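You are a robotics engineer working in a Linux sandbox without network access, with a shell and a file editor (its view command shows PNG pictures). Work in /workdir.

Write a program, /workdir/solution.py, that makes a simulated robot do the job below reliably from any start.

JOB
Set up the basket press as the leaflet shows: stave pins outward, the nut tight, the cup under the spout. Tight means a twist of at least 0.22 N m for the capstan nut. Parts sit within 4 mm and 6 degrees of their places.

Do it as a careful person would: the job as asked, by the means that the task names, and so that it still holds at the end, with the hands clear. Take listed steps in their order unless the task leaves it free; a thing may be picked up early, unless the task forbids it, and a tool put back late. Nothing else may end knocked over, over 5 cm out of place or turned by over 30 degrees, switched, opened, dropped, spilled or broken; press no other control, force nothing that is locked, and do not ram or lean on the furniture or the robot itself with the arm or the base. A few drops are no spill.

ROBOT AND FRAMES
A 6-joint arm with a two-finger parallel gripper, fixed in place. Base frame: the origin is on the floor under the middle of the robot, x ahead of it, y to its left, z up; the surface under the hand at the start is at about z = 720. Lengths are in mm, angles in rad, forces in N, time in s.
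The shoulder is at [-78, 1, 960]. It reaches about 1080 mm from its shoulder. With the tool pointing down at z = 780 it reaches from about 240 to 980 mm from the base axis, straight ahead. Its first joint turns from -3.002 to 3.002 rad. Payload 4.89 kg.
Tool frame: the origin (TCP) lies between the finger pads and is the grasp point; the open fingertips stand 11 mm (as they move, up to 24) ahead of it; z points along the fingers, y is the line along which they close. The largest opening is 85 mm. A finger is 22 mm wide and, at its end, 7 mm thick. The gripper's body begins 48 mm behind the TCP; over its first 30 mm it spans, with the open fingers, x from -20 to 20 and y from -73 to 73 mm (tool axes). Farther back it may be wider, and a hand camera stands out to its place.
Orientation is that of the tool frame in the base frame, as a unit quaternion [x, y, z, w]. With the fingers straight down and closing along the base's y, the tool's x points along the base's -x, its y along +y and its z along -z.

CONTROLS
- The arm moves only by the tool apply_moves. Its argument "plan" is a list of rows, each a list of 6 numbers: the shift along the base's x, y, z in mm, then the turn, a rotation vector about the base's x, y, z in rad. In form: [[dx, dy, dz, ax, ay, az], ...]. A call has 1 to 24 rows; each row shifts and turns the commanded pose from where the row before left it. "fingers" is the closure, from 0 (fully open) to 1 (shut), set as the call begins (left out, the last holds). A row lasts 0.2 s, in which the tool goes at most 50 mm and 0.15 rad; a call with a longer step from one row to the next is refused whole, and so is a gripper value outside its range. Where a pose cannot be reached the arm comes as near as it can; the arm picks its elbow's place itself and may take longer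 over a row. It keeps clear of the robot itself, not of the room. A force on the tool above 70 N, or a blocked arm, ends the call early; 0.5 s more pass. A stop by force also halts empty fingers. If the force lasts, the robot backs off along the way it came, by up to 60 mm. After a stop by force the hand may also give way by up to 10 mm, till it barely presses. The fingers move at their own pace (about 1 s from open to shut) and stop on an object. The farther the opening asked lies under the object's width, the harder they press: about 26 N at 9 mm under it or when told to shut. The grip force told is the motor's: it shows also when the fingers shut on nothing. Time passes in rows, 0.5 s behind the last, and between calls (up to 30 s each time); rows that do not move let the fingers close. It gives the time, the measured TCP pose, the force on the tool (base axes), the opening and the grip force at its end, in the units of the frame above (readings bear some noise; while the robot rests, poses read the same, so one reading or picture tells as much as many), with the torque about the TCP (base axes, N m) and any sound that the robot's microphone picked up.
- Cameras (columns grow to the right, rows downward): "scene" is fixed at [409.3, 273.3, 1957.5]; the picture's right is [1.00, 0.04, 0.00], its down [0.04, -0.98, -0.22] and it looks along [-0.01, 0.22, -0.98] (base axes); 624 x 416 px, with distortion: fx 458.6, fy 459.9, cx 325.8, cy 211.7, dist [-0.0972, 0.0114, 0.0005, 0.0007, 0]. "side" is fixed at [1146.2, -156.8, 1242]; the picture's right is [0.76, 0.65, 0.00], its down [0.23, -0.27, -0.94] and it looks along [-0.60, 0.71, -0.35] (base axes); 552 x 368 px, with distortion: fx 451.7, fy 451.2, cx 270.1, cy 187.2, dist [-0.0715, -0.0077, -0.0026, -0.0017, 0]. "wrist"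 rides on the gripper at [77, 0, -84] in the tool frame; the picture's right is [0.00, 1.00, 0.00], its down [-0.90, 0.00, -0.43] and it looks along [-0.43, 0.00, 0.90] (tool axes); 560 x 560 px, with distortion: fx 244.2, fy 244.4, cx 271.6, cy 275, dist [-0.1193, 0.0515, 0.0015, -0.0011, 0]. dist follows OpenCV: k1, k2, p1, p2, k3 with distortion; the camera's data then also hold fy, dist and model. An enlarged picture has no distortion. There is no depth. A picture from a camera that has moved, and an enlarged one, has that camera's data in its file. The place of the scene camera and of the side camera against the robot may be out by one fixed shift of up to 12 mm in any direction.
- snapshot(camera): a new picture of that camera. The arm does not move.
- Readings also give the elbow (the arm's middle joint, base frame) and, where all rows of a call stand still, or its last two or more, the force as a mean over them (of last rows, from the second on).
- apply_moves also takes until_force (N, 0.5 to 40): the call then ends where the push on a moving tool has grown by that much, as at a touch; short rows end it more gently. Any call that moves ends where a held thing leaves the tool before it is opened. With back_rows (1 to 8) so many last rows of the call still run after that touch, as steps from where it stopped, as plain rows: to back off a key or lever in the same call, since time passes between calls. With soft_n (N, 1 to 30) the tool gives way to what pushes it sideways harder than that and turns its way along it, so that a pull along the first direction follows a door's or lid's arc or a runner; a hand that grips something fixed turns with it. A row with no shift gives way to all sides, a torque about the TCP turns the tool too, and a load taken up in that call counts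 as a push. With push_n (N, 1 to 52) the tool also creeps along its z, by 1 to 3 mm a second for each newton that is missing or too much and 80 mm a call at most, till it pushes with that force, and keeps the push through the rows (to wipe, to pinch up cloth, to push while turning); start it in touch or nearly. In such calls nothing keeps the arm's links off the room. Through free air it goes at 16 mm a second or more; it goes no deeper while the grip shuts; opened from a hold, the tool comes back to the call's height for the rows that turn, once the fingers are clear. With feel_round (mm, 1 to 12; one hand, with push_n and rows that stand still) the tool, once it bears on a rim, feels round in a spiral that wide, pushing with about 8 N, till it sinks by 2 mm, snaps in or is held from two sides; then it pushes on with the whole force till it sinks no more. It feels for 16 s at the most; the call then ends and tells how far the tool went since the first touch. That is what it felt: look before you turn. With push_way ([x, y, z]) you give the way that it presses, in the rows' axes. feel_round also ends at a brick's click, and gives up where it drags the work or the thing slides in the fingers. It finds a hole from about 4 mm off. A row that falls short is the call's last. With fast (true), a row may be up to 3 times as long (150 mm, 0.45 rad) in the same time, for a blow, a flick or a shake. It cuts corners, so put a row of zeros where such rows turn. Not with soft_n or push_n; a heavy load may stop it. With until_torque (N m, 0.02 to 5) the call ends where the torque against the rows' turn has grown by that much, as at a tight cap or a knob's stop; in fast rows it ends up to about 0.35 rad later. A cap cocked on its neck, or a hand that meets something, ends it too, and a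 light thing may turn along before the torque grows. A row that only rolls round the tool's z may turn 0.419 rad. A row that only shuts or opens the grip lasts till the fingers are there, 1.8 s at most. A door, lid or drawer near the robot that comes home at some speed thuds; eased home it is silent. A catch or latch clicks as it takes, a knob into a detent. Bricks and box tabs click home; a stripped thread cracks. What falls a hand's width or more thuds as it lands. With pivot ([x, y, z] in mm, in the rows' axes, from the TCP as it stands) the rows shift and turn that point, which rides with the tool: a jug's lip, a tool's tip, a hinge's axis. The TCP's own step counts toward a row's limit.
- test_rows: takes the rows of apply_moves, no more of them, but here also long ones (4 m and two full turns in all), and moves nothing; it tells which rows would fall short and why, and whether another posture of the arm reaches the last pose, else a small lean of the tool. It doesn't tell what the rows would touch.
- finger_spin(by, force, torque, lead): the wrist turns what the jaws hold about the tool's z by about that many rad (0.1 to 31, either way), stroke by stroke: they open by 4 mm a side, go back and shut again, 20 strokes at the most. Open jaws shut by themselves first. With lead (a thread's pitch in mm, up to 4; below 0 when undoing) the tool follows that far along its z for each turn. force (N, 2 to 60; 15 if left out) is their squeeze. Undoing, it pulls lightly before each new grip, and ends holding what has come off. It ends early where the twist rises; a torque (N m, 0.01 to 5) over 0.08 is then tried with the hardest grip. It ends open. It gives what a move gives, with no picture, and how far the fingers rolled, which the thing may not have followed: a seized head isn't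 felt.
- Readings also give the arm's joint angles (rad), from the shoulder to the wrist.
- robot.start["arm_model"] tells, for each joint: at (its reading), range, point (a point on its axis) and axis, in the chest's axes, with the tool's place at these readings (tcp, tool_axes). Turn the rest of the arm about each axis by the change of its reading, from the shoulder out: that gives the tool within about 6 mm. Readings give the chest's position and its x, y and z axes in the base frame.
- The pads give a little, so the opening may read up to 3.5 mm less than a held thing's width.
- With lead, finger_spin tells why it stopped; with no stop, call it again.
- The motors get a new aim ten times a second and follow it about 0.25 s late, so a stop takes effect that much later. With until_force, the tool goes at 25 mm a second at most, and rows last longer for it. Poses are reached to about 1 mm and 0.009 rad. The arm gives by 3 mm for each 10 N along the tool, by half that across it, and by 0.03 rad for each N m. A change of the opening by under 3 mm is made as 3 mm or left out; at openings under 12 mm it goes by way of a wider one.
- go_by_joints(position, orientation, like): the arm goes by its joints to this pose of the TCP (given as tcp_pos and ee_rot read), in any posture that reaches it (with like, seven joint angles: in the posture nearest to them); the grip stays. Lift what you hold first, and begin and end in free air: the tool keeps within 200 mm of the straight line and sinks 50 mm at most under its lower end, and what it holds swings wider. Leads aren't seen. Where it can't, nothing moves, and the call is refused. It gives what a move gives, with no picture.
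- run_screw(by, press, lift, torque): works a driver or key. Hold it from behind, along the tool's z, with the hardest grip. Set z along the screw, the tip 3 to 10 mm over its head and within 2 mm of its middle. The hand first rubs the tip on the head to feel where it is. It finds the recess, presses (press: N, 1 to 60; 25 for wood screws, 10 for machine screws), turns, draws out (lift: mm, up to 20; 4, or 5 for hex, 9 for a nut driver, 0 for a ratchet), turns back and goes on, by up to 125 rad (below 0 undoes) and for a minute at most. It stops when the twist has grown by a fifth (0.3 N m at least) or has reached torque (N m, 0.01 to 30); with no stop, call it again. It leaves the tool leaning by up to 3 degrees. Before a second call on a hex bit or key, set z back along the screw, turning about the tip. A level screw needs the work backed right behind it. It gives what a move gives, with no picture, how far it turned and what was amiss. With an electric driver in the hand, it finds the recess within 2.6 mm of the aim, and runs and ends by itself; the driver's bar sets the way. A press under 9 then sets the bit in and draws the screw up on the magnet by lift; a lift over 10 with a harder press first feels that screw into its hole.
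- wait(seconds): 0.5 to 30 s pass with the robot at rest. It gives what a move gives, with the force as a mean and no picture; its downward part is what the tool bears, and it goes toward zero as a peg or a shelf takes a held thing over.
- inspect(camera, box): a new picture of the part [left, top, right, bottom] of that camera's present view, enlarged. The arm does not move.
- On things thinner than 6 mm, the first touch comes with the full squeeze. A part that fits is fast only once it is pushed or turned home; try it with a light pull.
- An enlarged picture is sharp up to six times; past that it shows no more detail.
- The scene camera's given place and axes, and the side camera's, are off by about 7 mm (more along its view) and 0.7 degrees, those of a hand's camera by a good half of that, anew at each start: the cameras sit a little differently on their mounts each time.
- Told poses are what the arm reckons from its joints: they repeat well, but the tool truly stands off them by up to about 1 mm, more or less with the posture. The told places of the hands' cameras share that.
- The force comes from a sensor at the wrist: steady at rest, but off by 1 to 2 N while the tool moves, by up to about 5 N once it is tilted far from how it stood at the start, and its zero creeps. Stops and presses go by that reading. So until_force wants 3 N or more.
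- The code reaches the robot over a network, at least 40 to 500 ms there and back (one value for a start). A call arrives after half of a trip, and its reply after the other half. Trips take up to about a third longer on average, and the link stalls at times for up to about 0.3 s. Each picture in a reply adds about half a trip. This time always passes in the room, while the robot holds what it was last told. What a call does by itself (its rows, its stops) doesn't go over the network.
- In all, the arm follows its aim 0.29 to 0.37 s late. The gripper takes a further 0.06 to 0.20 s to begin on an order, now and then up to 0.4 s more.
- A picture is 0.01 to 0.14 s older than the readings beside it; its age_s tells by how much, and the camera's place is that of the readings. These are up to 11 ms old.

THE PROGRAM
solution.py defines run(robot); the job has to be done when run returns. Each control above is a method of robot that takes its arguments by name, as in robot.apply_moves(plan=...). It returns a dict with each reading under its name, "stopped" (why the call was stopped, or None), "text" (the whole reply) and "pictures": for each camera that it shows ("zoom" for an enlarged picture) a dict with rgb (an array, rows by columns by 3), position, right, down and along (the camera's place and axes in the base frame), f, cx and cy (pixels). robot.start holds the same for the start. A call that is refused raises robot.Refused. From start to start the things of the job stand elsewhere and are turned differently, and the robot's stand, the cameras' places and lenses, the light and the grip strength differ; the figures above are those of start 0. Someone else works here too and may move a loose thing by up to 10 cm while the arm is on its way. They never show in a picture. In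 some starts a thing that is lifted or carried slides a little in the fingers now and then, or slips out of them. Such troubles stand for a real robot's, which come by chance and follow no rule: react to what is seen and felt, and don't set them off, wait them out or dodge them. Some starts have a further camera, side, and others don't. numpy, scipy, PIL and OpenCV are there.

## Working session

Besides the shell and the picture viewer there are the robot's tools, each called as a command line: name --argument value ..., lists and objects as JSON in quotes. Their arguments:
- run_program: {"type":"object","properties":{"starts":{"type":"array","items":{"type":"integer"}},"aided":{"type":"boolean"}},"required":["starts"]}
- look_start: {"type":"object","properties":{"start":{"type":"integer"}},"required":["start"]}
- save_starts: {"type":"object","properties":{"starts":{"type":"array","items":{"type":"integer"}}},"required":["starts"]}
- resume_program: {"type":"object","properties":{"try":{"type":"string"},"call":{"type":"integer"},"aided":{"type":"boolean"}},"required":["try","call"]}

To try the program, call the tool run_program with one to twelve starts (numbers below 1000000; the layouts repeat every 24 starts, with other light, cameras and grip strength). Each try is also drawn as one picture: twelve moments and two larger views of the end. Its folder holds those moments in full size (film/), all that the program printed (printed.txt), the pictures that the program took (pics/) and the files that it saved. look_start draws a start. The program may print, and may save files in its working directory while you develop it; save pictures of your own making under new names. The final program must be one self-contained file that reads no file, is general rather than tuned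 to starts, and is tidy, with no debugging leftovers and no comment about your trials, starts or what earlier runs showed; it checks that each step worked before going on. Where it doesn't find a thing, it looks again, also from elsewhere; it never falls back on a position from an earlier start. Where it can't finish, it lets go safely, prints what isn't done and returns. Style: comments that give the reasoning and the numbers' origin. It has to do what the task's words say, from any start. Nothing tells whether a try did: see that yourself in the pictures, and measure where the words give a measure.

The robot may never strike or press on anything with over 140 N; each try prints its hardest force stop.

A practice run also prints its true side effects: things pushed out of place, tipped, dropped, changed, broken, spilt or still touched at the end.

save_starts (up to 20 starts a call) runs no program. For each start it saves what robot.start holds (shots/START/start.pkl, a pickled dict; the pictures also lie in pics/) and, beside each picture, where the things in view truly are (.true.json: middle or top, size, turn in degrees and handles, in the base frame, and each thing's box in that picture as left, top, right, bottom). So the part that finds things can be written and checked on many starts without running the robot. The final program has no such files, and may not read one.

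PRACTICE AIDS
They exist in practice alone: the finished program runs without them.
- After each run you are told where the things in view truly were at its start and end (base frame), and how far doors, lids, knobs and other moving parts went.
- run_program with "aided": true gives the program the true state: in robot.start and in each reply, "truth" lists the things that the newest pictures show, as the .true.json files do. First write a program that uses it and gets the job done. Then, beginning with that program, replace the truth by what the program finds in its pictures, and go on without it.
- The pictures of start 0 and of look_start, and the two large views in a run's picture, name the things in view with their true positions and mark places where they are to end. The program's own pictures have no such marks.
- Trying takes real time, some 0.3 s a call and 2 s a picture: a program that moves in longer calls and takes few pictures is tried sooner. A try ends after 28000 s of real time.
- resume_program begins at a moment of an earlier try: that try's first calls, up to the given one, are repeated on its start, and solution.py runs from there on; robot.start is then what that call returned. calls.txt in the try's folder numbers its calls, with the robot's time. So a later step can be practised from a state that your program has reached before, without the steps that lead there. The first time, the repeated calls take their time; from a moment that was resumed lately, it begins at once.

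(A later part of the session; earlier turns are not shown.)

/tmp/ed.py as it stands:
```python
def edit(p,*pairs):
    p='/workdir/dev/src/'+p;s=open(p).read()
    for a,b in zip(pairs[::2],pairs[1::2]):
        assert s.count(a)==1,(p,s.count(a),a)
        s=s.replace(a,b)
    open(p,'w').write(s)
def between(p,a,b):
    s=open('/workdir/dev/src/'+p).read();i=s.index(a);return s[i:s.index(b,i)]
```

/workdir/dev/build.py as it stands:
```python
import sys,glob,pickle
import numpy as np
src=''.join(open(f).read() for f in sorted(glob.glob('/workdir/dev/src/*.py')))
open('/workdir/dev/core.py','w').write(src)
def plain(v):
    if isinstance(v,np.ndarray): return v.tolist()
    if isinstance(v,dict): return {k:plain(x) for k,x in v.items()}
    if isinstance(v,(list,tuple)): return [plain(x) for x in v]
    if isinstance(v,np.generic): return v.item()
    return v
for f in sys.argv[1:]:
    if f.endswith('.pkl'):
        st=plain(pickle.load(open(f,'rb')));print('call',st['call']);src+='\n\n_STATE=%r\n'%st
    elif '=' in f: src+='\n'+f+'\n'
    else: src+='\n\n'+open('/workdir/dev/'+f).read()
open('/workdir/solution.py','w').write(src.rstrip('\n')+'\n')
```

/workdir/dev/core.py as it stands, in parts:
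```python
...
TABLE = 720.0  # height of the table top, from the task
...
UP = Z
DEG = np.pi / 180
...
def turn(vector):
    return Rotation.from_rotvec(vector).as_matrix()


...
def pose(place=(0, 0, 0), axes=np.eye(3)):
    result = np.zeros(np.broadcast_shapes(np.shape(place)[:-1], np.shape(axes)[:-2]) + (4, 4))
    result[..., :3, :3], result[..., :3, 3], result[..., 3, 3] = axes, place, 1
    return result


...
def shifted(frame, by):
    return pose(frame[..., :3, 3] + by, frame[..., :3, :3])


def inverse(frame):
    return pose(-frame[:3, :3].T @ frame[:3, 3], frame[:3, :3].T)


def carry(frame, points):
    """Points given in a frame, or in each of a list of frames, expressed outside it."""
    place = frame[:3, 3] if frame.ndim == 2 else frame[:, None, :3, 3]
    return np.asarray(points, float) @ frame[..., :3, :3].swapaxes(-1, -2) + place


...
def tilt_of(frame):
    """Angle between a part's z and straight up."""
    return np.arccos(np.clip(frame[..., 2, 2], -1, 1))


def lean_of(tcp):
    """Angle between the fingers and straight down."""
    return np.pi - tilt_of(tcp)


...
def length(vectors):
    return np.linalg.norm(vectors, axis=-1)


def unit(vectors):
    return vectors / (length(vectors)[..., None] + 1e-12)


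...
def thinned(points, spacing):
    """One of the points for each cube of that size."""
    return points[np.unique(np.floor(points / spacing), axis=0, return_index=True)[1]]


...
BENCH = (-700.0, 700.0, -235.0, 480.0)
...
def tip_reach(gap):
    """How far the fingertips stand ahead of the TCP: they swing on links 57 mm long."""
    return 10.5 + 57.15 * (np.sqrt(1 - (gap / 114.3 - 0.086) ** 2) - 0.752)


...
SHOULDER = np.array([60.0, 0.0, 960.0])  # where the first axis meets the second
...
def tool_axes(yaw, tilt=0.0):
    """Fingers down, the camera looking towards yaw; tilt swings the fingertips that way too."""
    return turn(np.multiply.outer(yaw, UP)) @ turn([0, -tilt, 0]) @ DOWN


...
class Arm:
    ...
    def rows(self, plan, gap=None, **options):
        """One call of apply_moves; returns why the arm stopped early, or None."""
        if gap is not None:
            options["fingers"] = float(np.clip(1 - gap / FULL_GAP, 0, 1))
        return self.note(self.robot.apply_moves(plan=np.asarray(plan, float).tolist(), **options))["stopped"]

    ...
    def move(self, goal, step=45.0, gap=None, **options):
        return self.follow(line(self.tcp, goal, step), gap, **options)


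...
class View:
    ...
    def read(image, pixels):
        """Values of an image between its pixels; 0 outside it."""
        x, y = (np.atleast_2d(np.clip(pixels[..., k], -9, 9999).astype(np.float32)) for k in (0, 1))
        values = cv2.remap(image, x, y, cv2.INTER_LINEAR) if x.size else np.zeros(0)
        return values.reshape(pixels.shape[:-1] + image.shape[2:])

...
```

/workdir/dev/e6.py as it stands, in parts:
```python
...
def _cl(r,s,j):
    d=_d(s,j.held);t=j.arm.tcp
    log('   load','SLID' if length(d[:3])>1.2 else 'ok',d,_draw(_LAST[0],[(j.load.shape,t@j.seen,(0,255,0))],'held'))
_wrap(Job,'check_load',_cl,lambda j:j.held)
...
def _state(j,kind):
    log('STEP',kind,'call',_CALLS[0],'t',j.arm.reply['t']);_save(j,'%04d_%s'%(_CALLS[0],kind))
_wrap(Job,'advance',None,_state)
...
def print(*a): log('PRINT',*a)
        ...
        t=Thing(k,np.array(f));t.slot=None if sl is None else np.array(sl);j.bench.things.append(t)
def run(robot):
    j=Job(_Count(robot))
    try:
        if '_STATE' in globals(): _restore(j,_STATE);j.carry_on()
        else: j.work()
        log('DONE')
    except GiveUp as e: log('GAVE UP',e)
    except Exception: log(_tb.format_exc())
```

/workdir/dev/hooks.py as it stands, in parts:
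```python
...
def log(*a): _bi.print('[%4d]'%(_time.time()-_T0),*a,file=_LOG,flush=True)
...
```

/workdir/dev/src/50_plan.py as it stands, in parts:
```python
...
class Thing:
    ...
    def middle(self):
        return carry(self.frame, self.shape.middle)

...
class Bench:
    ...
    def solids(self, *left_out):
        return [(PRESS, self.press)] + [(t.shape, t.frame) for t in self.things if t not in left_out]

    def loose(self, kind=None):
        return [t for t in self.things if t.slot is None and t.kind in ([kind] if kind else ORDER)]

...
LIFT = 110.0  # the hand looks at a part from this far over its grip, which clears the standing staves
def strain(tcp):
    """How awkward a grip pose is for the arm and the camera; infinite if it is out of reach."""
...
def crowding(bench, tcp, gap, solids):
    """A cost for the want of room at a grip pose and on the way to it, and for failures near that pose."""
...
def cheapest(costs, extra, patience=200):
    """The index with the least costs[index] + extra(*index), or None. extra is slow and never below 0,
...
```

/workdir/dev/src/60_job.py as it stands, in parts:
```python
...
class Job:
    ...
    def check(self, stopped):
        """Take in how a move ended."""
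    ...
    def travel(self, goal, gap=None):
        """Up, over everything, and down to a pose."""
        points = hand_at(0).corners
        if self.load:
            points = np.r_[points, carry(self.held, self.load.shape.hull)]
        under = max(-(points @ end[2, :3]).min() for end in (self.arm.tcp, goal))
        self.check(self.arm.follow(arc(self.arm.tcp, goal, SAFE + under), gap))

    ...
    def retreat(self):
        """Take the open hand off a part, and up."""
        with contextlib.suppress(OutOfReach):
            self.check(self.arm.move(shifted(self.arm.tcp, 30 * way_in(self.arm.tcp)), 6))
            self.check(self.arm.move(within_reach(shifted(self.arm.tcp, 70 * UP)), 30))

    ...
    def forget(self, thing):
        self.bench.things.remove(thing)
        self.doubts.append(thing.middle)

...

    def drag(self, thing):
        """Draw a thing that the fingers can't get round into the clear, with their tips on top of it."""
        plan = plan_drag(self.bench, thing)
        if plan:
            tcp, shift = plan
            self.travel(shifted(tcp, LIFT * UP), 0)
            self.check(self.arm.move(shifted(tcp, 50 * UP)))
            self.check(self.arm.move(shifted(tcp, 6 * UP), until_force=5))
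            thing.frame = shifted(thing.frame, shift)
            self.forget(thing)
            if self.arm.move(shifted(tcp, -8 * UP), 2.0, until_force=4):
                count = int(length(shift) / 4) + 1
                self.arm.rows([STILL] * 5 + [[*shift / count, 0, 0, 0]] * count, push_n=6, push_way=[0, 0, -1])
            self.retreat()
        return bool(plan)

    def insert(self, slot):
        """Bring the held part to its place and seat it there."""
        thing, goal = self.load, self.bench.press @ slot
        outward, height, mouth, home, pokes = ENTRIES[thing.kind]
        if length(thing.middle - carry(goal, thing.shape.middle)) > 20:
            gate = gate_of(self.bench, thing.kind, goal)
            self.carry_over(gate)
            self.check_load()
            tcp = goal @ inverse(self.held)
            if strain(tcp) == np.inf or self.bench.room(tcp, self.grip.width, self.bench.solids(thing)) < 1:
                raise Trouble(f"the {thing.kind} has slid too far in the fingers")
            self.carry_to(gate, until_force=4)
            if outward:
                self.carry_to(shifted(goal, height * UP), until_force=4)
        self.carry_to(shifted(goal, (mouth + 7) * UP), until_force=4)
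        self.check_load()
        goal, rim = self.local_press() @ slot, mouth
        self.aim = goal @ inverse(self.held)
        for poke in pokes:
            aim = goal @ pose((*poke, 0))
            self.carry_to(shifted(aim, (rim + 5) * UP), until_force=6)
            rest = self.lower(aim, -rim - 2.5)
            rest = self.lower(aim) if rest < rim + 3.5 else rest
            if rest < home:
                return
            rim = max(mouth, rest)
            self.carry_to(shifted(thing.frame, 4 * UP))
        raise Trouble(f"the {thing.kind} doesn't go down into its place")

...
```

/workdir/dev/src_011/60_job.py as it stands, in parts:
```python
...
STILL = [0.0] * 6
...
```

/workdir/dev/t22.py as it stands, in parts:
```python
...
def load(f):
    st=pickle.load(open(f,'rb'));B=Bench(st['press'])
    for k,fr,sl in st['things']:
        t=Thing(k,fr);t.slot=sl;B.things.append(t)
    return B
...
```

```bash
cd /workdir/dev; wc -l hooks.py e6.py; grep -c "def _cl" hooks.py e6.py; tail -5 hooks.py | cut -c1-120
sed -i "s/log('   load','SLID' if length(d\[:3\])>1.2 else 'ok',d,/log('   load','SLID' if length(d[:3])>1.2 else 'ok',d,'sup %.2f'%edge_support(j.load.shape.fine,t@j.seen,[_LAST[0]],j.bench.solids(j.load))[0],/" e6.py
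sed -i "s/log('STEP',kind,'call',_CALLS\[0\],'t',j.arm.reply\['t'\])/log('STEP',kind,'call',_CALLS[0],'t',j.arm.reply['t'],'MB',__import__('resource').getrusage(0).ru_maxrss>>10)/" e6.py; grep -c "sup %\|ru_maxrss" e6.py
cd ../runs; grep -a -h "PRINT" 019*/log.txt 020*/log.txt | sed 's/.*PRINT//; s/to [0-9.]* mm/to N mm/' | sort | uniq -c | sort -rn; grep -a -H "doubted" 019*/log.txt 020*/log.txt | cut -c1-150 | head -30; sed -n '/^def plan_drag/,/^class Terrain/p' ../dev/src/50_plan.py
```

```text
  23 hooks.py
  75 e6.py
  98 total
hooks.py:0
e6.py:1
    _N[0]+=1;cv2.imwrite('v%03d_%s.jpg'%(_N[0],tag),im[...,::-1]);return 'v%03d'%_N[0]
_wrap(None,'swung',lambda r,s,shape,frame,view,pads,others:log('   SWUNG?',_d(frame,r),'%.2f %.2f'%(edge_support(shape,f
_oi=OutOfReach.__init__
def _oi2(s,*a): _oi(s,*a);log('   SHORT at',_JOB[0].arm.tcp[:3,3],_JOB[0].arm.reply['text'][-200:].replace('\n',' | '))
OutOfReach.__init__=_oi2
2
     34  Trying again: the fingers closed to N mm on the plate.
     33  Trying again: the hand met something on its way.
     30  Trying again: the fingers closed to N mm on the bag.
     28  Trying again: no way is found to take the block.
     10  Trying again: the stave has left the fingers.
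      4  Trying again: the hoop has left the fingers.
      3  Trying again: the plate has left the fingers.
      3  Trying again: the bag isn't seen in its place.
      2  Trying again: the disc has left the fingers.
      1  Trying again: the stave needs another grip.
      1  Trying again: the plate doesn't go down into its place.
      1  Trying again: the nut has left the fingers.
      1  Trying again: the hoop isn't seen in its place.
      1  Trying again: the fingers closed to N mm on the stave.
      1  Trying again: the fingers closed to N mm on the block.
      1  Trying again: the block isn't seen in its place.
      1  Trying again: the bag has left the fingers.
020_start1/log.txt:[ 377]    doubted [('bag', [-148.0, 6.0, 23.0], np.float64(0.02))]
020_start10/log.txt:[ 755]    doubted [('stave', [-108.0, 130.0, 49.0], np.float64(0.06))]
020_start10/log.txt:[1038]    doubted [('stave', [-141.0, -22.0, 49.0], np.float64(-0.0))]
020_start12/log.txt:[ 954]    doubted [('stave', [0.0, -67.0, 121.0], np.float64(0.14)), ('stave', [-0.0, 67.0, 121.0], np.float64(0.11)), ('plate', [
020_start16/log.txt:[1672]    doubted [('stave', [40.0, 54.0, 121.0], np.float64(0.21))]
def plan_drag(bench, thing):
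    """A tool pose whose shut fingertips rest on a thing, and a shift that draws it farther into the clear; or None."""
    points, others = carry(thing.frame, thing.shape.cloud), bench.solids(thing)
    near = KDTree(np.concatenate([carry(frame, shape.cloud) for shape, frame in others]))
    shifts = turn(np.outer(np.arange(0, 360, 15) * DEG, UP))[:, None, :, 0] * np.arange(4, 70, 4.0)[:, None]
    moved = points[::3] + shifts[:, :, None]
    apart = np.minimum(near.query(moved, distance_upper_bound=25)[0], 25)
    blocked = np.maximum.accumulate((apart < 2.5).sum(2), 1) > (near.query(points[::3])[0] < 2.5).sum() + 2
    blocked |= carry(inverse(bench.press), thing.middle + shifts)[..., 1] < BENCH[2] + 40
    merits = np.where(blocked, -np.inf, apart.mean(2) + apart.min(2) - length(shifts) / 40)
    shift = shifts[np.unravel_index(merits.argmax(), merits.shape)]
    # The fingertips need a level face near the middle, with nothing higher within their half width.
    faces, levelness = carry(thing.frame, thing.shape.face), thing.shape.normal @ thing.frame[2, :3]
    peaks = np.array([points[group, 2].max() for group in KDTree(points[:, :2]).query_ball_point(faces[:, :2], 14)])
    k = np.argmin(length((faces - thing.middle)[:, :2]) + 10 * (peaks - faces[:, 2]) - 50 * levelness)
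    top = np.array([*faces[k, :2], peaks[k]])
    axes = np.concatenate([tool_axes(np.arange(0, 360, 15) * DEG, tilt * DEG) for tilt in (0, 15, 30)])
    tcps = pose(top + 2 * UP - axes[:, :, 2] * tip_reach(0), axes)
    best = cheapest(strain(tcps) + strain(shifted(tcps, shift)),
                    lambda k: crowding(bench, tcps[k], 0, others) + crowding(bench, shifted(tcps[k], shift), 0, others))
    return best and merits.max() > -np.inf and (tcps[best[0]], shift)


class Terrain:
```

```bash
cd /workdir/dev; python3 - <<'E'
import sys;sys.path.insert(0,'/tmp')
from ed import *
edit('50_plan.py',between('50_plan.py','def plan_drag(','class Terrain:'),
'''def drag_shift(bench, thing):
    """The level shift that best takes a thing into the clear and into easy reach, or None if it is hemmed in."""
    points = carry(thing.frame, thing.shape.cloud[::3])
    near = KDTree(np.concatenate([carry(frame, shape.cloud) for shape, frame in bench.solids(thing)]))
    shifts = turn(np.outer(np.arange(0, 360, 15) * DEG, UP))[:, None, :, 0] * np.arange(12, 70, 4.0)[:, None]
    apart = np.minimum(near.query(points + shifts[:, :, None], distance_upper_bound=25)[0], 25)
    blocked = np.maximum.accumulate((apart < 2.5).sum(2), 1) > (near.query(points)[0] < 2.5).sum() + 2
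    to_edge = carry(inverse(bench.press), thing.middle + shifts)[..., 1] - BENCH[2]
    blocked |= to_edge < min(40, carry(inverse(bench.press), thing.middle)[1] - BENCH[2])
    beyond = np.maximum(np.abs(length((thing.middle + shifts - SHOULDER)[..., :2]) - 620) - 240, 0)
    merits = np.where(blocked, -np.inf, apart.mean(2) + apart.min(2) - length(shifts) / 40 - beyond / 3)
    return None if blocked.all() else shifts[np.unravel_index(merits.argmax(), merits.shape)]


def plan_drag(bench, thing):
    """A tool pose whose shut fingertips bear on a thing, and a shift to draw it by; or None."""
    shift, others = drag_shift(bench, thing), bench.solids(thing)
    if shift is None:
        return None
    points = carry(thing.frame, thing.shape.cloud)
    if thing.kind == "hoop":  # it is hooked just inside its rim
        spots = thing.middle + 70 * turn(np.outer(np.arange(-40, 41, 20) * DEG, UP)) @ unit(shift)
    else:
        spots = thinned(carry(thing.frame, thing.shape.face[thing.shape.normal @ thing.frame[2, :3] > 0.5]), 6.0)
    # The fingertips land on the highest point within their half width; that should be the spot itself, near the middle.
    groups = KDTree(points[:, :2]).query_ball_point(spots[:, :2], 14)
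    peaks = np.array([points[group, 2].max(initial=TABLE) for group in groups])
    aims = length((spots - thing.middle)[:, :2]) / 8 + peaks - spots[:, 2]
    axes = np.concatenate([tool_axes(np.arange(0, 360, 15) * DEG, tilt * DEG) for tilt in (0, 15, 30, 45, 55)])
    corner = np.outer(np.sign(axes[:, 2, 0].round(2)), -11 * X) + tip_reach(0) * Z  # the fingertips' lowest edge
    tcps = pose(np.c_[spots[:, :2], peaks + 2][:, None] - (axes @ corner[..., None])[..., 0], axes)
    best = cheapest(aims[:, None] + strain(tcps) + strain(shifted(tcps, shift)),
                    lambda *k: crowding(bench, tcps[k], 0, others) + crowding(bench, shifted(tcps[k], shift), 0, others))
    return best and (tcps[best], shift)


''')
edit('60_job.py',between('60_job.py','    def drag(','    def insert('),
'''    def drag(self, thing):
        """Draw a thing that the fingers can't get round into the clear, with their tips on it."""
        plan = plan_drag(self.bench, thing)
        if plan:
            tcp, shift = plan
            self.aim = tcp
            self.travel(shifted(tcp, LIFT * UP), 0)
            self.check(self.arm.move(shifted(tcp, 50 * UP)))
            self.check(self.arm.move(shifted(tcp, 6 * UP), until_force=5))
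            thing.frame = shifted(thing.frame, shift / 2)
            self.forget(thing)
            touched = self.arm.move(shifted(tcp, -10 * UP), 2.0, until_force=4)
            count = int(length(shift) / 4) + 1
            options = {"push_n": 6, "push_way": [0, 0, -1]} if touched else {"until_force": 10}
            self.arm.rows([STILL] * 5 + [[*shift / count, 0, 0, 0]] * count, **options)
            self.retreat()
            self.bench.failures.append(tcp)  # if the thing hasn't moved, the next try is a different one
            self.aim = None
        return bool(plan)

''')
E
python3 build.py; cat > t31.py <<'E'
from t22 import *
for f,kind in (('../runs/025_start17/state_0379_hoop.pkl','hoop'),('../runs/020_start16/state_0409_stave.pkl','stave')):
    B=load(f)
    for t in B.loose(kind):
        t0=time.time();r=plan_drag(B,t);print(kind,t.middle,tilt_of(t.frame)/DEG,r and (carry(r[0],(0,0,tip_reach(0)))-t.middle,lean_of(r[0])/DEG,r[1]),time.time()-t0)
E
python3 t31.py; sed -n '/\[ *[0-9]*\] STEP stave call 370/,/STEP stave call 430/p' ../runs/020_start16/log.txt | cut -c1-200
```

```text
hoop [1128.37 -213.73  729.1 ] 0.0 (array([-59.73,   9.69,  15.9 ]), np.float64(29.99999999999999), array([-58.89,  34.  ,   0.  ])) 0.18442487716674805
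stave [803.76 434.58 729.75] 89.67224557952783 (array([ -9.35, -20.91,  15.59]), np.float64(15.000000000000009), array([ 0., 40.,  0.])) 7.877631425857544
[ 927] STEP stave call 370 t 700.0
[ 928] PICK block [-150.     14.12   15.1 ] tilt 0 lean 8 pad [-10.   0.  18.] w 25.8 41.8 call 370
[ 936]    fit block moved [ 0.51 -0.64 -0.   -0.   -0.   -0.  ] score 0.66 v051
[ 942]      rows t=722 3 0 {} -> [-144.11    9.37   32.3 ] F [-0.22 -0.17  0.54] T [-0.05, -0.02, 0.01] gap 25.9 
[ 944]   SETDOWN [-190. -145.    0.] tilt 0 call 378
[ 956]    load ok [-0.   -0.45  0.   -0.06  0.   -0.1 ] v052
[ 957]    lower 18.7 F [-0.1 -0.2 -0.8]
[ 960]      rows t=738 14 None {'until_force': 4} -> [-195.33 -149.91   32.8 ] F [0.2 0.  0.2] T [-0.01, -0.01, 0.01] gap 25.9 stopped in row 12: touch
[ 960]    lower 0.4 F [0.2 0.  0.2]
[ 964]    fit block moved [ 0.69  0.21 -0.    0.   -0.    0.19] score 0.83 v053
[ 964] STEP stave call 387 t 743.3
[ 970]      rows t=750 24 0 {} -> [-144.62  -13.33  301.8 ] F [-0.5 -0.3 -0.2] T [-0.01, -0.05, 0.0] gap 0.0 
[ 979]      rows t=761 7 None {'until_force': 4} -> [-82.52 117.66  43.3 ] F [0.3 0.8 1.6] T [-0.02, 0.03, -0.01] gap 0.0 stopped in row 4: touch
[ 981]      rows t=764 8 None {'push_n': 6, 'push_way': [0, 0, -1]} -> [-74.44 143.96  31.4 ] F [-0.6 -0.1  0.7] T [0.0, -0.03, 0.02] gap 0.0 
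[ 984] DRAG stave True
[ 984] REVIEW [-62.14 142.6   10.39] call 395
[1012]    seek stave [-69.03 115.7    9.75] tilt 90 score 0.74 v054
[1012] STEP stave call 409 t 797.9
[1020]      rows t=809 19 0 {} -> [-82.52 116.67 148.6 ] F [-0.2  0.4  1.2] T [-0.02, 0.03, 0.0] gap 0.0 
[1024]      rows t=814 8 None {'until_force': 4} -> [-81.81 117.66  43.3 ] F [0.2 0.  1.3] T [0.03, 0.01, 0.0] gap 0.0 stopped in row 3: touch
[1026]      rows t=817 8 None {'push_n': 6, 'push_way': [0, 0, -1]} -> [-75.22 144.45  33.  ] F [-0.4 -0.5  0.8] T [0.05, -0.01, 0.02] gap 0.0 
[1029] DRAG stave True
[1029] REVIEW [-61.77 142.74   9.75] call 416
[1062]    seek stave [-68.77 117.57  14.74] tilt 89 score 0.62 v055
[1062] STEP stave call 430 t 850.9
```

```bash
cd /workdir/dev; python3 build.py hooks.py e6.py ../runs/025_start17/state_0379_hoop.pkl "_LIMIT=[330]"
```

```text
call 379
```

resume_program --try "025_start17" --call 379

```text
start 17: the program ran to its end; ended at 671 s after 1 calls; force stops 0; side effects: none; picture: runs/026_start17/film.png
truly, at the start (base frame, mm): press stave middle [251.0, 386.0, 769.0], turned 120.0 degrees; press stave middle [520.0, 389.0, 769.0], turned -120.0 degrees; press stave middle [623.0, 463.0, 769.0], turned 145.0 degrees; press stave middle [619.0, 309.0, 769.0], turned 109.0 degrees; press stave middle [831.0, 214.0, 769.0], turned 61.0 degrees; press stave middle [472.0, 558.0, 769.0], turned 113.0 degrees; press stave middle [721.0, 447.0, 769.0], turned 177.0 degrees; press stave middle [574.0, 230.0, 769.0], turned -134.0 degrees; press stave middle [715.0, 342.0, 769.0], turned 166.0 degrees; press stave middle [540.0, 541.0, 769.0], turned -157.0 degrees; steel hoop middle [1106.0, -119.0, 729.0], turned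 -61.0 degrees; pulp bag middle [344.0, 311.0, 745.0], turned 37.0 degrees; half plate middle [786.0, -138.0, 734.0], turned -47.0 degrees; pressing block middle [566.0, 58.0, 735.0], turned 155.0 degrees; pulp bag middle [417.0, 220.0, 745.0], turned -60.0 degrees; half plate middle [966.0, -280.0, 734.0], turned -79.0 degrees
truly, at the end (base frame, mm): press stave middle [689.0, 93.0, 841.0], turned 171.0 degrees; press stave middle [769.0, 173.0, 841.0], turned -81.0 degrees; press stave middle [732.0, 100.0, 841.0], turned -153.0 degrees; press stave middle [750.0, 212.0, 841.0], turned -45.0 degrees; press stave middle [668.0, 225.0, 841.0], turned 28.0 degrees; press stave middle [763.0, 131.0, 841.0], turned -117.0 degrees; press stave middle [637.0, 195.0, 841.0], turned 63.0 degrees; press stave middle [712.0, 232.0, 841.0], turned -9.0 degrees; press stave middle [650.0, 113.0, 841.0], turned 135.0 degrees; press stave middle [631.0, 152.0, 841.0], turned 99.0 degrees; steel hoop middle [1128.0, -213.0, 729.0], turned -62.0 degrees; pulp bag middle [677.0, 139.0, 835.0], turned 133.0 degrees; half plate middle [786.0, -138.0, 734.0], turned -47.0 degrees; pressing block middle [566.0, 58.0, 735.0], turned 155.0 degrees; pulp bag middle [723.0, 187.0, 835.0], turned -44.0 degrees; half plate middle [966.0, -280.0, 734.0], turned -79.0 degrees
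```

```bash
cd /workdir/dev; cut -c1-200 ../runs/026*/log.txt | head -70; python3 build.py hooks.py e6.py ../runs/020_start16/state_0409_stave.pkl "_LIMIT=[330]"
```

```text
[ 567] STEP hoop call 380 t 670.6 MB 97
[ 568] Traceback (most recent call last):
  File "solution.py", line 2361, in run
    if '_STATE' in globals(): _restore(j,_STATE);j.carry_on()
                                                 ~~~~~~~~~~^^
  File "solution.py", line 2230, in carry_on
    self.advance(kind)
    ~~~~~~~~~~~~^^^^^^
  File "solution.py", line 2274, in g
    r=f(*a,**k)
  File "solution.py", line 2173, in advance
    if not any(ways[(self.stuck + k) % len(ways)]() for k in range(len(ways))):
           ~~~^^^^^^^^^^^^^^^^^^^^^^^^^^^^^^^^^^^^^^^^^^^^^^^^^^^^^^^^^^^^^^^^
  File "solution.py", line 2173, in <genexpr>
    if not any(ways[(self.stuck + k) % len(ways)]() for k in range(len(ways))):
               ~~~~~~~~~~~~~~~~~~~~~~~~~~~~~~~~~~^^
  File "solution.py", line 2274, in g
    r=f(*a,**k)
  File "solution.py", line 2029, in drag
    self.travel(shifted(tcp, LIFT * UP), 0)
    ~~~~~~~~~~~^^^^^^^^^^^^^^^^^^^^^^^^^^^^
  File "solution.py", line 1739, in travel
    self.check(self.arm.follow(arc(self.arm.tcp, goal, SAFE + under), gap))
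               ~~~~~~~~~~~~~~~^^^^^^^^^^^^^^^^^^^^^^^^^^^^^^^^^^^^^^^^^^^^
  File "solution.py", line 482, in follow
    stopped, gap = self.rows(plan, gap, **options), None
                   ~~~~~~~~~^^^^^^^^^^^^^^^^^^^^^^
  File "solution.py", line 2274, in g
    r=f(*a,**k)
  File "solution.py", line 470, in rows
    return self.note(self.robot.apply_moves(plan=np.asarray(plan, float).tolist(), **options))["stopped"]
                     ~~~~~~~~~~~~~~~~~~~~~~^^^^^^^^^^^^^^^^^^^^^^^^^^^^^^^^^^^^^^^^^^^^^^^^^^
  File "solution.py", line 2348, in g
    if _time.time()-_T0>_LIMIT[0]: raise RuntimeError('dev time guard')
                                   ^^^^^^^^^^^^^^^^^^^^^^^^^^^^^^^^^^^^
RuntimeError: dev time guard

call 409
```

resume_program --try "020_start16" --call 409

```text
start 16: the program ran to its end; ended at 799 s after 1 calls; force stops 0; side effects: none; picture: runs/027_start16/film.png
truly, at the start (base frame, mm): press stave middle [500.0, 646.0, 769.0], turned -1.0 degrees; press stave middle [452.0, 749.0, 769.0], turned 48.0 degrees; press stave middle [507.0, 395.0, 769.0], turned -28.0 degrees; press stave middle [434.0, 411.0, 769.0], turned 37.0 degrees; press stave middle [731.0, 605.0, 769.0], turned -102.0 degrees; press stave middle [808.0, 520.0, 769.0], turned -53.0 degrees; press stave middle [541.0, 681.0, 769.0], turned -95.0 degrees; press stave middle [611.0, 510.0, 769.0], turned 91.0 degrees; press stave middle [465.0, 469.0, 769.0], turned -138.0 degrees; press stave middle [406.0, 489.0, 769.0], turned 144.0 degrees; steel hoop middle [1108.0, 77.0, 729.0], turned 91.0 degrees; pulp bag middle [292.0, 617.0, 745.0], turned 51.0 degrees; half plate middle [882.0, 25.0, 734.0], turned 169.0 degrees; pressing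 block middle [678.0, 191.0, 735.0], turned 91.0 degrees; pulp bag middle [573.0, 326.0, 745.0], turned -139.0 degrees; half plate middle [1037.0, -143.0, 734.0], turned 12.0 degrees
truly, at the end (base frame, mm): press stave middle [781.0, 373.0, 841.0], turned -9.0 degrees; press stave middle [721.0, 254.0, 841.0], turned 135.0 degrees; press stave middle [708.0, 336.0, 841.0], turned 63.0 degrees; press stave middle [739.0, 367.0, 841.0], turned 27.0 degrees; press stave middle [760.0, 235.0, 841.0], turned 171.0 degrees; press stave middle [840.0, 315.0, 841.0], turned -81.0 degrees; press stave middle [701.0, 293.0, 841.0], turned 99.0 degrees; press stave middle [805.0, 436.0, 734.0], turned -135.0 degrees; press stave middle [803.0, 241.0, 841.0], turned -153.0 degrees; press stave middle [834.0, 272.0, 841.0], turned -117.0 degrees; steel hoop middle [1108.0, 77.0, 729.0], turned 91.0 degrees; pulp bag middle [746.0, 281.0, 835.0], turned 133.0 degrees; half plate middle [882.0, 25.0, 734.0], turned 169.0 degrees; pressing block middle [678.0, 191.0, 735.0], turned 91.0 degrees; pulp bag middle [793.0, 328.0, 835.0], turned -44.0 degrees; half plate middle [1037.0, -143.0, 734.0], turned 12.0 degrees
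```

```bash
cd /workdir/dev; cut -c1-200 ../runs/027*/log.txt | head -50
```

```text
[ 667] STEP stave call 410 t 798.1 MB 97
[ 674] Traceback (most recent call last):
  File "solution.py", line 2361, in run
    if '_STATE' in globals(): _restore(j,_STATE);j.carry_on()
                                                 ~~~~~~~~~~^^
  File "solution.py", line 2230, in carry_on
    self.advance(kind)
    ~~~~~~~~~~~~^^^^^^
  File "solution.py", line 2274, in g
    r=f(*a,**k)
  File "solution.py", line 2173, in advance
    if not any(ways[(self.stuck + k) % len(ways)]() for k in range(len(ways))):
           ~~~^^^^^^^^^^^^^^^^^^^^^^^^^^^^^^^^^^^^^^^^^^^^^^^^^^^^^^^^^^^^^^^^
  File "solution.py", line 2173, in <genexpr>
    if not any(ways[(self.stuck + k) % len(ways)]() for k in range(len(ways))):
               ~~~~~~~~~~~~~~~~~~~~~~~~~~~~~~~~~~^^
  File "solution.py", line 2274, in g
    r=f(*a,**k)
  File "solution.py", line 2029, in drag
    self.travel(shifted(tcp, LIFT * UP), 0)
    ~~~~~~~~~~~^^^^^^^^^^^^^^^^^^^^^^^^^^^^
  File "solution.py", line 1739, in travel
    self.check(self.arm.follow(arc(self.arm.tcp, goal, SAFE + under), gap))
               ~~~~~~~~~~~~~~~^^^^^^^^^^^^^^^^^^^^^^^^^^^^^^^^^^^^^^^^^^^^
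  File "solution.py", line 482, in follow
    stopped, gap = self.rows(plan, gap, **options), None
                   ~~~~~~~~~^^^^^^^^^^^^^^^^^^^^^^
  File "solution.py", line 2274, in g
    r=f(*a,**k)
  File "solution.py", line 470, in rows
    return self.note(self.robot.apply_moves(plan=np.asarray(plan, float).tolist(), **options))["stopped"]
                     ~~~~~~~~~~~~~~~~~~~~~~^^^^^^^^^^^^^^^^^^^^^^^^^^^^^^^^^^^^^^^^^^^^^^^^^^
  File "solution.py", line 2348, in g
    if _time.time()-_T0>_LIMIT[0]: raise RuntimeError('dev time guard')
                                   ^^^^^^^^^^^^^^^^^^^^^^^^^^^^^^^^^^^^
RuntimeError: dev time guard
```

```bash
cd /workdir/dev; python3 - <<'E'
s=open('e6.py').read()
if 'global _T0' not in s:
    s=s.replace("def run(robot):\n","def run(robot):\n    global _T0;_T0=_time.time()\n").replace("log(_tb.format_exc())","log(_tb.format_exc()[-900:])")
open('e6.py','w').write(s)
E
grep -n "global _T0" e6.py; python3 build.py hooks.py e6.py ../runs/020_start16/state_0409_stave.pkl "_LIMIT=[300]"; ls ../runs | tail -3
```

```text
69:    global _T0;_T0=_time.time()
call 409
025_start9
026_start17
027_start16
```

resume_program --try "020_start16" --call 409

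```text
start 16: the program ran to its end; ended at 1098 s after 127 calls; force stops 0; side effects: bp plate0 is still touched; picture: runs/028_start16/film.png
truly, at the start (base frame, mm): press stave middle [500.0, 646.0, 769.0], turned -1.0 degrees; press stave middle [452.0, 749.0, 769.0], turned 48.0 degrees; press stave middle [507.0, 395.0, 769.0], turned -28.0 degrees; press stave middle [434.0, 411.0, 769.0], turned 37.0 degrees; press stave middle [731.0, 605.0, 769.0], turned -102.0 degrees; press stave middle [808.0, 520.0, 769.0], turned -53.0 degrees; press stave middle [541.0, 681.0, 769.0], turned -95.0 degrees; press stave middle [611.0, 510.0, 769.0], turned 91.0 degrees; press stave middle [465.0, 469.0, 769.0], turned -138.0 degrees; press stave middle [406.0, 489.0, 769.0], turned 144.0 degrees; steel hoop middle [1108.0, 77.0, 729.0], turned 91.0 degrees; pulp bag middle [292.0, 617.0, 745.0], turned 51.0 degrees; half plate middle [882.0, 25.0, 734.0], turned 169.0 degrees; pressing block middle [678.0, 191.0, 735.0], turned 91.0 degrees; pulp bag middle [573.0, 326.0, 745.0], turned -139.0 degrees; half plate middle [1037.0, -143.0, 734.0], turned 12.0 degrees
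truly, at the end (base frame, mm): press stave middle [781.0, 373.0, 841.0], turned -9.0 degrees; press stave middle [721.0, 254.0, 841.0], turned 135.0 degrees; press stave middle [708.0, 336.0, 841.0], turned 63.0 degrees; press stave middle [739.0, 367.0, 841.0], turned 27.0 degrees; press stave middle [760.0, 235.0, 841.0], turned 171.0 degrees; press stave middle [840.0, 315.0, 841.0], turned -81.0 degrees; press stave middle [701.0, 293.0, 841.0], turned 99.0 degrees; press stave middle [820.0, 354.0, 841.0], turned -45.0 degrees; press stave middle [803.0, 241.0, 841.0], turned -153.0 degrees; press stave middle [834.0, 272.0, 841.0], turned -117.0 degrees; steel hoop middle [769.0, 304.0, 873.0], turned -46.0 degrees; pulp bag middle [746.0, 281.0, 835.0], turned 133.0 degrees; half plate middle [882.0, 25.0, 742.0], turned 168.0 degrees; pressing block middle [678.0, 191.0, 735.0], turned 91.0 degrees; pulp bag middle [793.0, 328.0, 835.0], turned -44.0 degrees; half plate middle [1037.0, -143.0, 734.0], turned 12.0 degrees
```

```bash
cd /workdir/dev; d=$(ls -d ../runs/*_start16 | tail -1); grep -a "^\[" $d/log.txt | cut -c1-200 | head -50; python3 build.py hooks.py e6.py ../runs/025_start17/state_0379_hoop.pkl "_LIMIT=[300]"
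```

```text
[   0] STEP stave call 410 t 798.1 MB 97
[  19]      rows t=813 22 0 {} -> [-65.91  99.19 158.4 ] F [ 0.  -0.2  0. ] T [-0.01, 0.02, 0.02] gap 0.0 
[  24]      rows t=820 9 None {'until_force': 4} -> [-65.35  98.91  47.  ] F [0.1 0.1 1.3] T [0.04, 0.0, 0.0] gap 0.0 stopped in row 8: touch
[  28]      rows t=824 16 None {'push_n': 6, 'push_way': [0, 0, -1]} -> [-92.41 126.01  35.6 ] F [ 0.8 -3.1  5.7] T [0.0, 0.02, 0.0] gap 0.0 the forearm leant on something, up to 48 N | hardest press 
[  31] DRAG stave True
[  31] REVIEW [-83.16 129.85   9.75] call 417
[  61]    seek stave [-82.05 131.53   4.81] tilt 90 score 0.72 v001
[  61] STEP stave call 431 t 858.4 MB 288
[  63] PICK stave [-82.05 131.53   4.81] tilt 90 lean 30 pad [ 0.   10.39 88.  ] w 34 50 call 431
[  77]      rows t=880 3 0 {} -> [-127.98  134.02   26.5 ] F [-0.07  0.01  1.13] T [-0.01, 0.08, -0.03] gap 33.9 hardest press of base, trunk or arm so far: 46 N
[  79]   SETDOWN [-325. -145.    0.] tilt 0 call 438
[  92]    load ok [ 0.7   0.   -0.    0.    0.06  0.11] sup 0.68 v002
[  93]    lower 17.8 F [-1.  -0.4  1.6]
[  96]      rows t=896 13 None {'until_force': 4} -> [-340.7  -129.87   94.8 ] F [-0.6 -0.8  1.9] T [0.13, 0.01, 0.05] gap 33.9 hardest press of base, trunk or arm so far: 46 N | stopped in row 12: to
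[  96]    lower -0.3 F [-0.6 -0.8  1.9]
[ 101] REVIEW [-325. -145.   49.] call 446
[ 125]    seek stave [-325.36 -144.6    49.  ] tilt 0 score 0.85 v003
[ 125] STEP stave call 460 t 924.8 MB 299
[ 125] PICK stave [-325.36 -144.6    49.  ] tilt 0 lean 22 pad [ 0.  0. 85.] w 10 26 call 460
[ 132]    fit stave moved [ 0.29 -0.01 -0.    0.    0.   -0.2 ] score 0.89 v004
[ 138]      rows t=943 3 0 {} -> [-328.98 -149.11   99.  ] F [ 0.09 -0.12  0.77] T [-0.05, 0.06, 0.0] gap 10.1 hardest press of base, trunk or arm so far: 46 N
[ 141]   INSERT [ 0.  67.1 72. ] 0 call 468
[ 149]    load ok [-0.    0.24 -0.   -0.04  0.    0.28] sup 0.85 v005
[ 155]    load ok [-0.    0.44  0.    0.15 -0.    0.19] sup 0.70 v006
[ 156]    press [-0.19  0.08 -0.13]
[ 159]    lower 20.9 F [ 0.2 -0.1  0.4]
[ 162]      rows t=963 13 None {'until_force': 4} -> [ -6.11  66.91 171.  ] F [ 0.1 -0.3  0.9] T [0.0, 0.03, 0.01] gap 10.1 hardest press of base, trunk or arm so far: 46 N | stopped in row 13: touch
[ 162]    lower 0.1 F [ 0.1 -0.3  0.9]
[ 167]    fit stave moved [ 0.05 -0.57  0.    0.    0.   -0.36] score 0.52 v007
[ 167] STEP hoop call 483 t 968.2 MB 299
[ 169] PICK hoop [399.34  77.3    9.1 ] tilt 0 lean 30 pad [52.33 56.57 17.2 ] w 2.5 18.5 call 483
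[ 174]    fit hoop moved [-0.31 -0.52  0.   -0.    0.    0.05] score 0.73 v008
[ 180]      rows t=984 3 0 {} -> [322.9  65.5  30.3] F [ 0.3  -0.18  0.6 ] T [0.03, 0.23, 0.03] gap 2.8 hardest press of base, trunk or arm so far: 46 N
[ 183]   SETDOWN [-550.   65.    0.] tilt 0 call 491
[ 209]    SWUNG? [  2.52  -2.38 -10.7    0.02  -0.26   0.03] 0.08 0.35 v009
[ 209]    load SLID [-0.72 -0.98 -8.17  0.05 -0.54 -0.16] sup 0.38 v010
[ 212]    lower 18.9 F [-0.2 -0.8 -2.1]
[ 216]      rows t=1015 14 None {'until_force': 4} -> [-613.13   17.38   34.5 ] F [ 0.3  0.1 -1.3] T [-0.05, 0.05, 0.07] gap 2.1 hardest press of base, trunk or arm so far: 46 N | stopped in row 14: t
[ 216]    lower -3.6 F [ 0.3  0.1 -1.3]
[ 220]    fit hoop moved [-0.49  2.31  0.   -0.    0.   -0.03] score 0.66 v011
[ 220] STEP hoop call 504 t 1019.4 MB 299
[ 220] PICK hoop [-550.13   62.64    9.1 ] tilt 0 lean 0 pad [-91.   0.  12.] w 12.4 28.4 call 504
[ 226]    fit hoop moved [ 0.87  0.01  0.   -0.   -0.   -0.51] score 0.60 v012
[ 231]      rows t=1036 3 0 {} -> [-463.42   38.29   26.6 ] F [ 0.32 -1.05  0.44] T [-0.19, -0.03, 0.0] gap 14.0 hardest press of base, trunk or arm so far: 46 N
[ 234]   INSERT [  0.    0.  144.2] 0 call 513
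[ 259]    load SLID [ -0.94  -0.07 -11.73  -0.22   6.95  -0.3 ] sup 0.79 v013
[ 268]    load ok [-0.    0.39  0.   -0.26 -0.    0.22] sup 0.76 v014
[ 270]    press [-0.23  0.12 -0.12]
[ 273]    lower 28.1 F [ 0.4 -0.6 -2.4]
[ 278]      rows t=1072 17 None {'until_force': 4} -> [-94.97  -0.77 171.  ] F [-0.2 -0.7 -1.6] T [0.11, 0.18, -0.02] gap 14.0 hardest press of base, trunk or arm so far: 46 N | stopped in row 17: tou
call 379
```

resume_program --try "025_start17" --call 379

```text
start 17: the program ran to its end; ended at 948 s after 141 calls; force stops 0; side effects: bp hoop is still touched; picture: runs/029_start17/film.png
truly, at the start (base frame, mm): press stave middle [251.0, 386.0, 769.0], turned 120.0 degrees; press stave middle [520.0, 389.0, 769.0], turned -120.0 degrees; press stave middle [623.0, 463.0, 769.0], turned 145.0 degrees; press stave middle [619.0, 309.0, 769.0], turned 109.0 degrees; press stave middle [831.0, 214.0, 769.0], turned 61.0 degrees; press stave middle [472.0, 558.0, 769.0], turned 113.0 degrees; press stave middle [721.0, 447.0, 769.0], turned 177.0 degrees; press stave middle [574.0, 230.0, 769.0], turned -134.0 degrees; press stave middle [715.0, 342.0, 769.0], turned 166.0 degrees; press stave middle [540.0, 541.0, 769.0], turned -157.0 degrees; steel hoop middle [1106.0, -119.0, 729.0], turned -61.0 degrees; pulp bag middle [344.0, 311.0, 745.0], turned 37.0 degrees; half plate middle [786.0, -138.0, 734.0], turned -47.0 degrees; pressing block middle [566.0, 58.0, 735.0], turned 155.0 degrees; pulp bag middle [417.0, 220.0, 745.0], turned -60.0 degrees; half plate middle [966.0, -280.0, 734.0], turned -79.0 degrees
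truly, at the end (base frame, mm): press stave middle [689.0, 93.0, 841.0], turned 171.0 degrees; press stave middle [769.0, 173.0, 841.0], turned -81.0 degrees; press stave middle [732.0, 100.0, 841.0], turned -153.0 degrees; press stave middle [750.0, 212.0, 841.0], turned -45.0 degrees; press stave middle [668.0, 225.0, 841.0], turned 28.0 degrees; press stave middle [763.0, 131.0, 841.0], turned -117.0 degrees; press stave middle [637.0, 195.0, 841.0], turned 63.0 degrees; press stave middle [712.0, 232.0, 841.0], turned -9.0 degrees; press stave middle [650.0, 113.0, 841.0], turned 135.0 degrees; press stave middle [631.0, 152.0, 841.0], turned 99.0 degrees; steel hoop middle [1027.0, -69.0, 729.0], turned -119.0 degrees; pulp bag middle [677.0, 139.0, 835.0], turned 133.0 degrees; half plate middle [786.0, -138.0, 734.0], turned -47.0 degrees; pressing block middle [566.0, 58.0, 735.0], turned 155.0 degrees; pulp bag middle [723.0, 187.0, 835.0], turned -44.0 degrees; half plate middle [966.0, -280.0, 734.0], turned -79.0 degrees
```

```bash
cd /workdir/dev; d=$(ls -d ../runs/*_start17 | tail -1); grep -a "^\[" $d/log.txt | cut -c1-200 | head -50
```

```text
[   0] STEP hoop call 380 t 670.6 MB 97
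[   4]      rows t=675 7 0 {} -> [508.96  -5.12 155.4 ] F [1.2 1.4 1.4] T [-0.14, 0.22, -0.15] gap 0.0 
[  20] DRAG hoop True
[  20] REVIEW [535.65  27.05   9.1 ] call 387
[  41]    seek hoop [506.18  10.07  12.31] tilt 4 score 0.67 v001
[  41] STEP hoop call 401 t 702.7 MB 370
[  45] PICK hoop [506.18  10.07  12.31] tilt 4 lean 29 pad [-35.9   68.18  17.2 ] w 2.5 18.5 call 401
[  60]      rows t=728 3 0 {} -> [509.02 -66.28  37.5 ] F [1.91 1.32 1.84] T [-0.08, 0.15, -0.28] gap 2.5 
[  64]   SETDOWN [395.  65.  -0.] tilt 0 call 408
[  70]    SWUNG? [-4.17 -2.43  1.55  2.05 -3.36 -0.04] 0.32 0.34 v002
[  70]    load ok [ 0.21 -0.44  0.63 -0.4  -0.23 -0.03] sup 0.27 v003
[  76]    lower 17.8 F [1.5 1.4 0.1]
[  79]      rows t=740 13 None {'until_force': 4} -> [332.96  17.46  38.3 ] F [1.2 1.4 2.4] T [-0.04, 0.09, -0.17] gap 2.0 stopped in row 7: touch
[  79]    lower 8.9 F [1.2 1.4 2.4]
[  83]    fit hoop moved [ 0.16  1.2   0.   -0.    0.    2.35] score 0.75 v004
[  83] STEP hoop call 417 t 745.0 MB 370
[  85] PICK hoop [393.8   64.84   9.1 ] tilt 0 lean 0 pad [-38.5   66.68  15.  ] w 2.5 18.5 call 417
[  90]    fit hoop moved [ 0.22 -0.56  0.   -0.   -0.   -0.15] score 0.69 v005
[  97]      rows t=760 3 0 {} -> [342.51   8.34  29.7 ] F [0.31 0.06 0.96] T [-0.05, 0.06, -0.06] gap 2.8 
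[ 100]   SETDOWN [395.  65.  -0.] tilt 0 call 425
[ 104]    load SLID [-0.31  0.47 -1.45  0.94  0.54 -0.02] sup 0.85 v006
[ 109]    lower 17.4 F [ 0.5  0.3 -1.7]
[ 113]      rows t=771 13 None {'until_force': 4} -> [341.45  10.1   29.8 ] F [ 0.6  0.5 -1.1] T [-0.06, 0.25, 0.0] gap 2.8 stopped in row 12: touch
[ 113]    lower 0.3 F [ 0.6  0.5 -1.1]
[ 117]    fit hoop moved [ 1.19 -1.05  0.   -0.    0.    1.41] score 0.73 v007
[ 117] STEP hoop call 433 t 776.1 MB 370
[ 119] PICK hoop [395.7   66.42   9.1 ] tilt 0 lean 0 pad [-38.5   66.68  15.  ] w 2.5 18.5 call 433
[ 123]    fit hoop moved [ 0.14  0.66 -0.    0.   -0.   -0.56] score 0.70 v008
[ 130]      rows t=790 3 0 {} -> [341.02  11.23  30.6 ] F [0.1  0.15 0.98] T [-0.07, -0.01, -0.08] gap 2.5 
[ 133]   SETDOWN [395.  65.  -0.] tilt 0 call 441
[ 137]    load SLID [ 1.9   1.2   0.13  0.88  0.96 -0.07] sup 0.85 v009
[ 141]    lower 18.0 F [ 0.5  0.4 -1.8]
[ 145]      rows t=802 14 None {'until_force': 4} -> [342.01   9.11  30.6 ] F [ 0.4  0.3 -1.4] T [-0.07, 0.2, 0.01] gap 2.8 stopped in row 12: touch
[ 145]    lower 1.8 F [ 0.4  0.3 -1.4]
[ 149]    fit hoop moved [-0.01 -1.45  0.   -0.    0.    2.22] score 0.72 v010
[ 149] STEP hoop call 449 t 806.2 MB 370
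[ 152] PICK hoop [396.41  65.37   9.1 ] tilt 0 lean 0 pad [-38.5   66.68  15.  ] w 2.5 18.5 call 449
[ 156]    fit hoop moved [ 0.27  0.55  0.    0.   -0.   -0.44] score 0.72 v011
[ 163]      rows t=821 3 0 {} -> [343.5    9.75  29.2 ] F [0.62 0.1  0.74] T [-0.08, 0.17, -0.06] gap 2.5 
[ 166]   SETDOWN [395.  65.  -0.] tilt 0 call 457
[ 170]    load SLID [ 1.33  0.99 -0.84  0.54  0.32  1.23] sup 0.86 v012
[ 175]    lower 17.8 F [ 0.7  0.4 -1.5]
[ 178]      rows t=832 13 None {'until_force': 4} -> [340.17  10.39  29.3 ] F [ 0.6  0.5 -1.4] T [-0.04, 0.23, 0.01] gap 2.5 stopped in row 12: touch
[ 178]    lower 0.0 F [ 0.6  0.5 -1.4]
[ 182]    fit hoop moved [ 0.32 -0.73  0.   -0.    0.    0.86] score 0.73 v013
[ 182] STEP hoop call 465 t 836.7 MB 370
[ 185] PICK hoop [395.62  65.5    9.1 ] tilt 0 lean 0 pad [-38.5   66.68  15.  ] w 2.5 18.5 call 465
[ 190]    fit hoop moved [-0.05  0.11  0.   -0.    0.    0.02] score 0.74 v014
[ 197]      rows t=852 3 0 {} -> [341.45  10.24  29.6 ] F [ 0.25 -0.01  0.96] T [-0.08, 0.06, -0.05] gap 2.8 
[ 200]   SETDOWN [395.  65.  -0.] tilt 0 call 473
```

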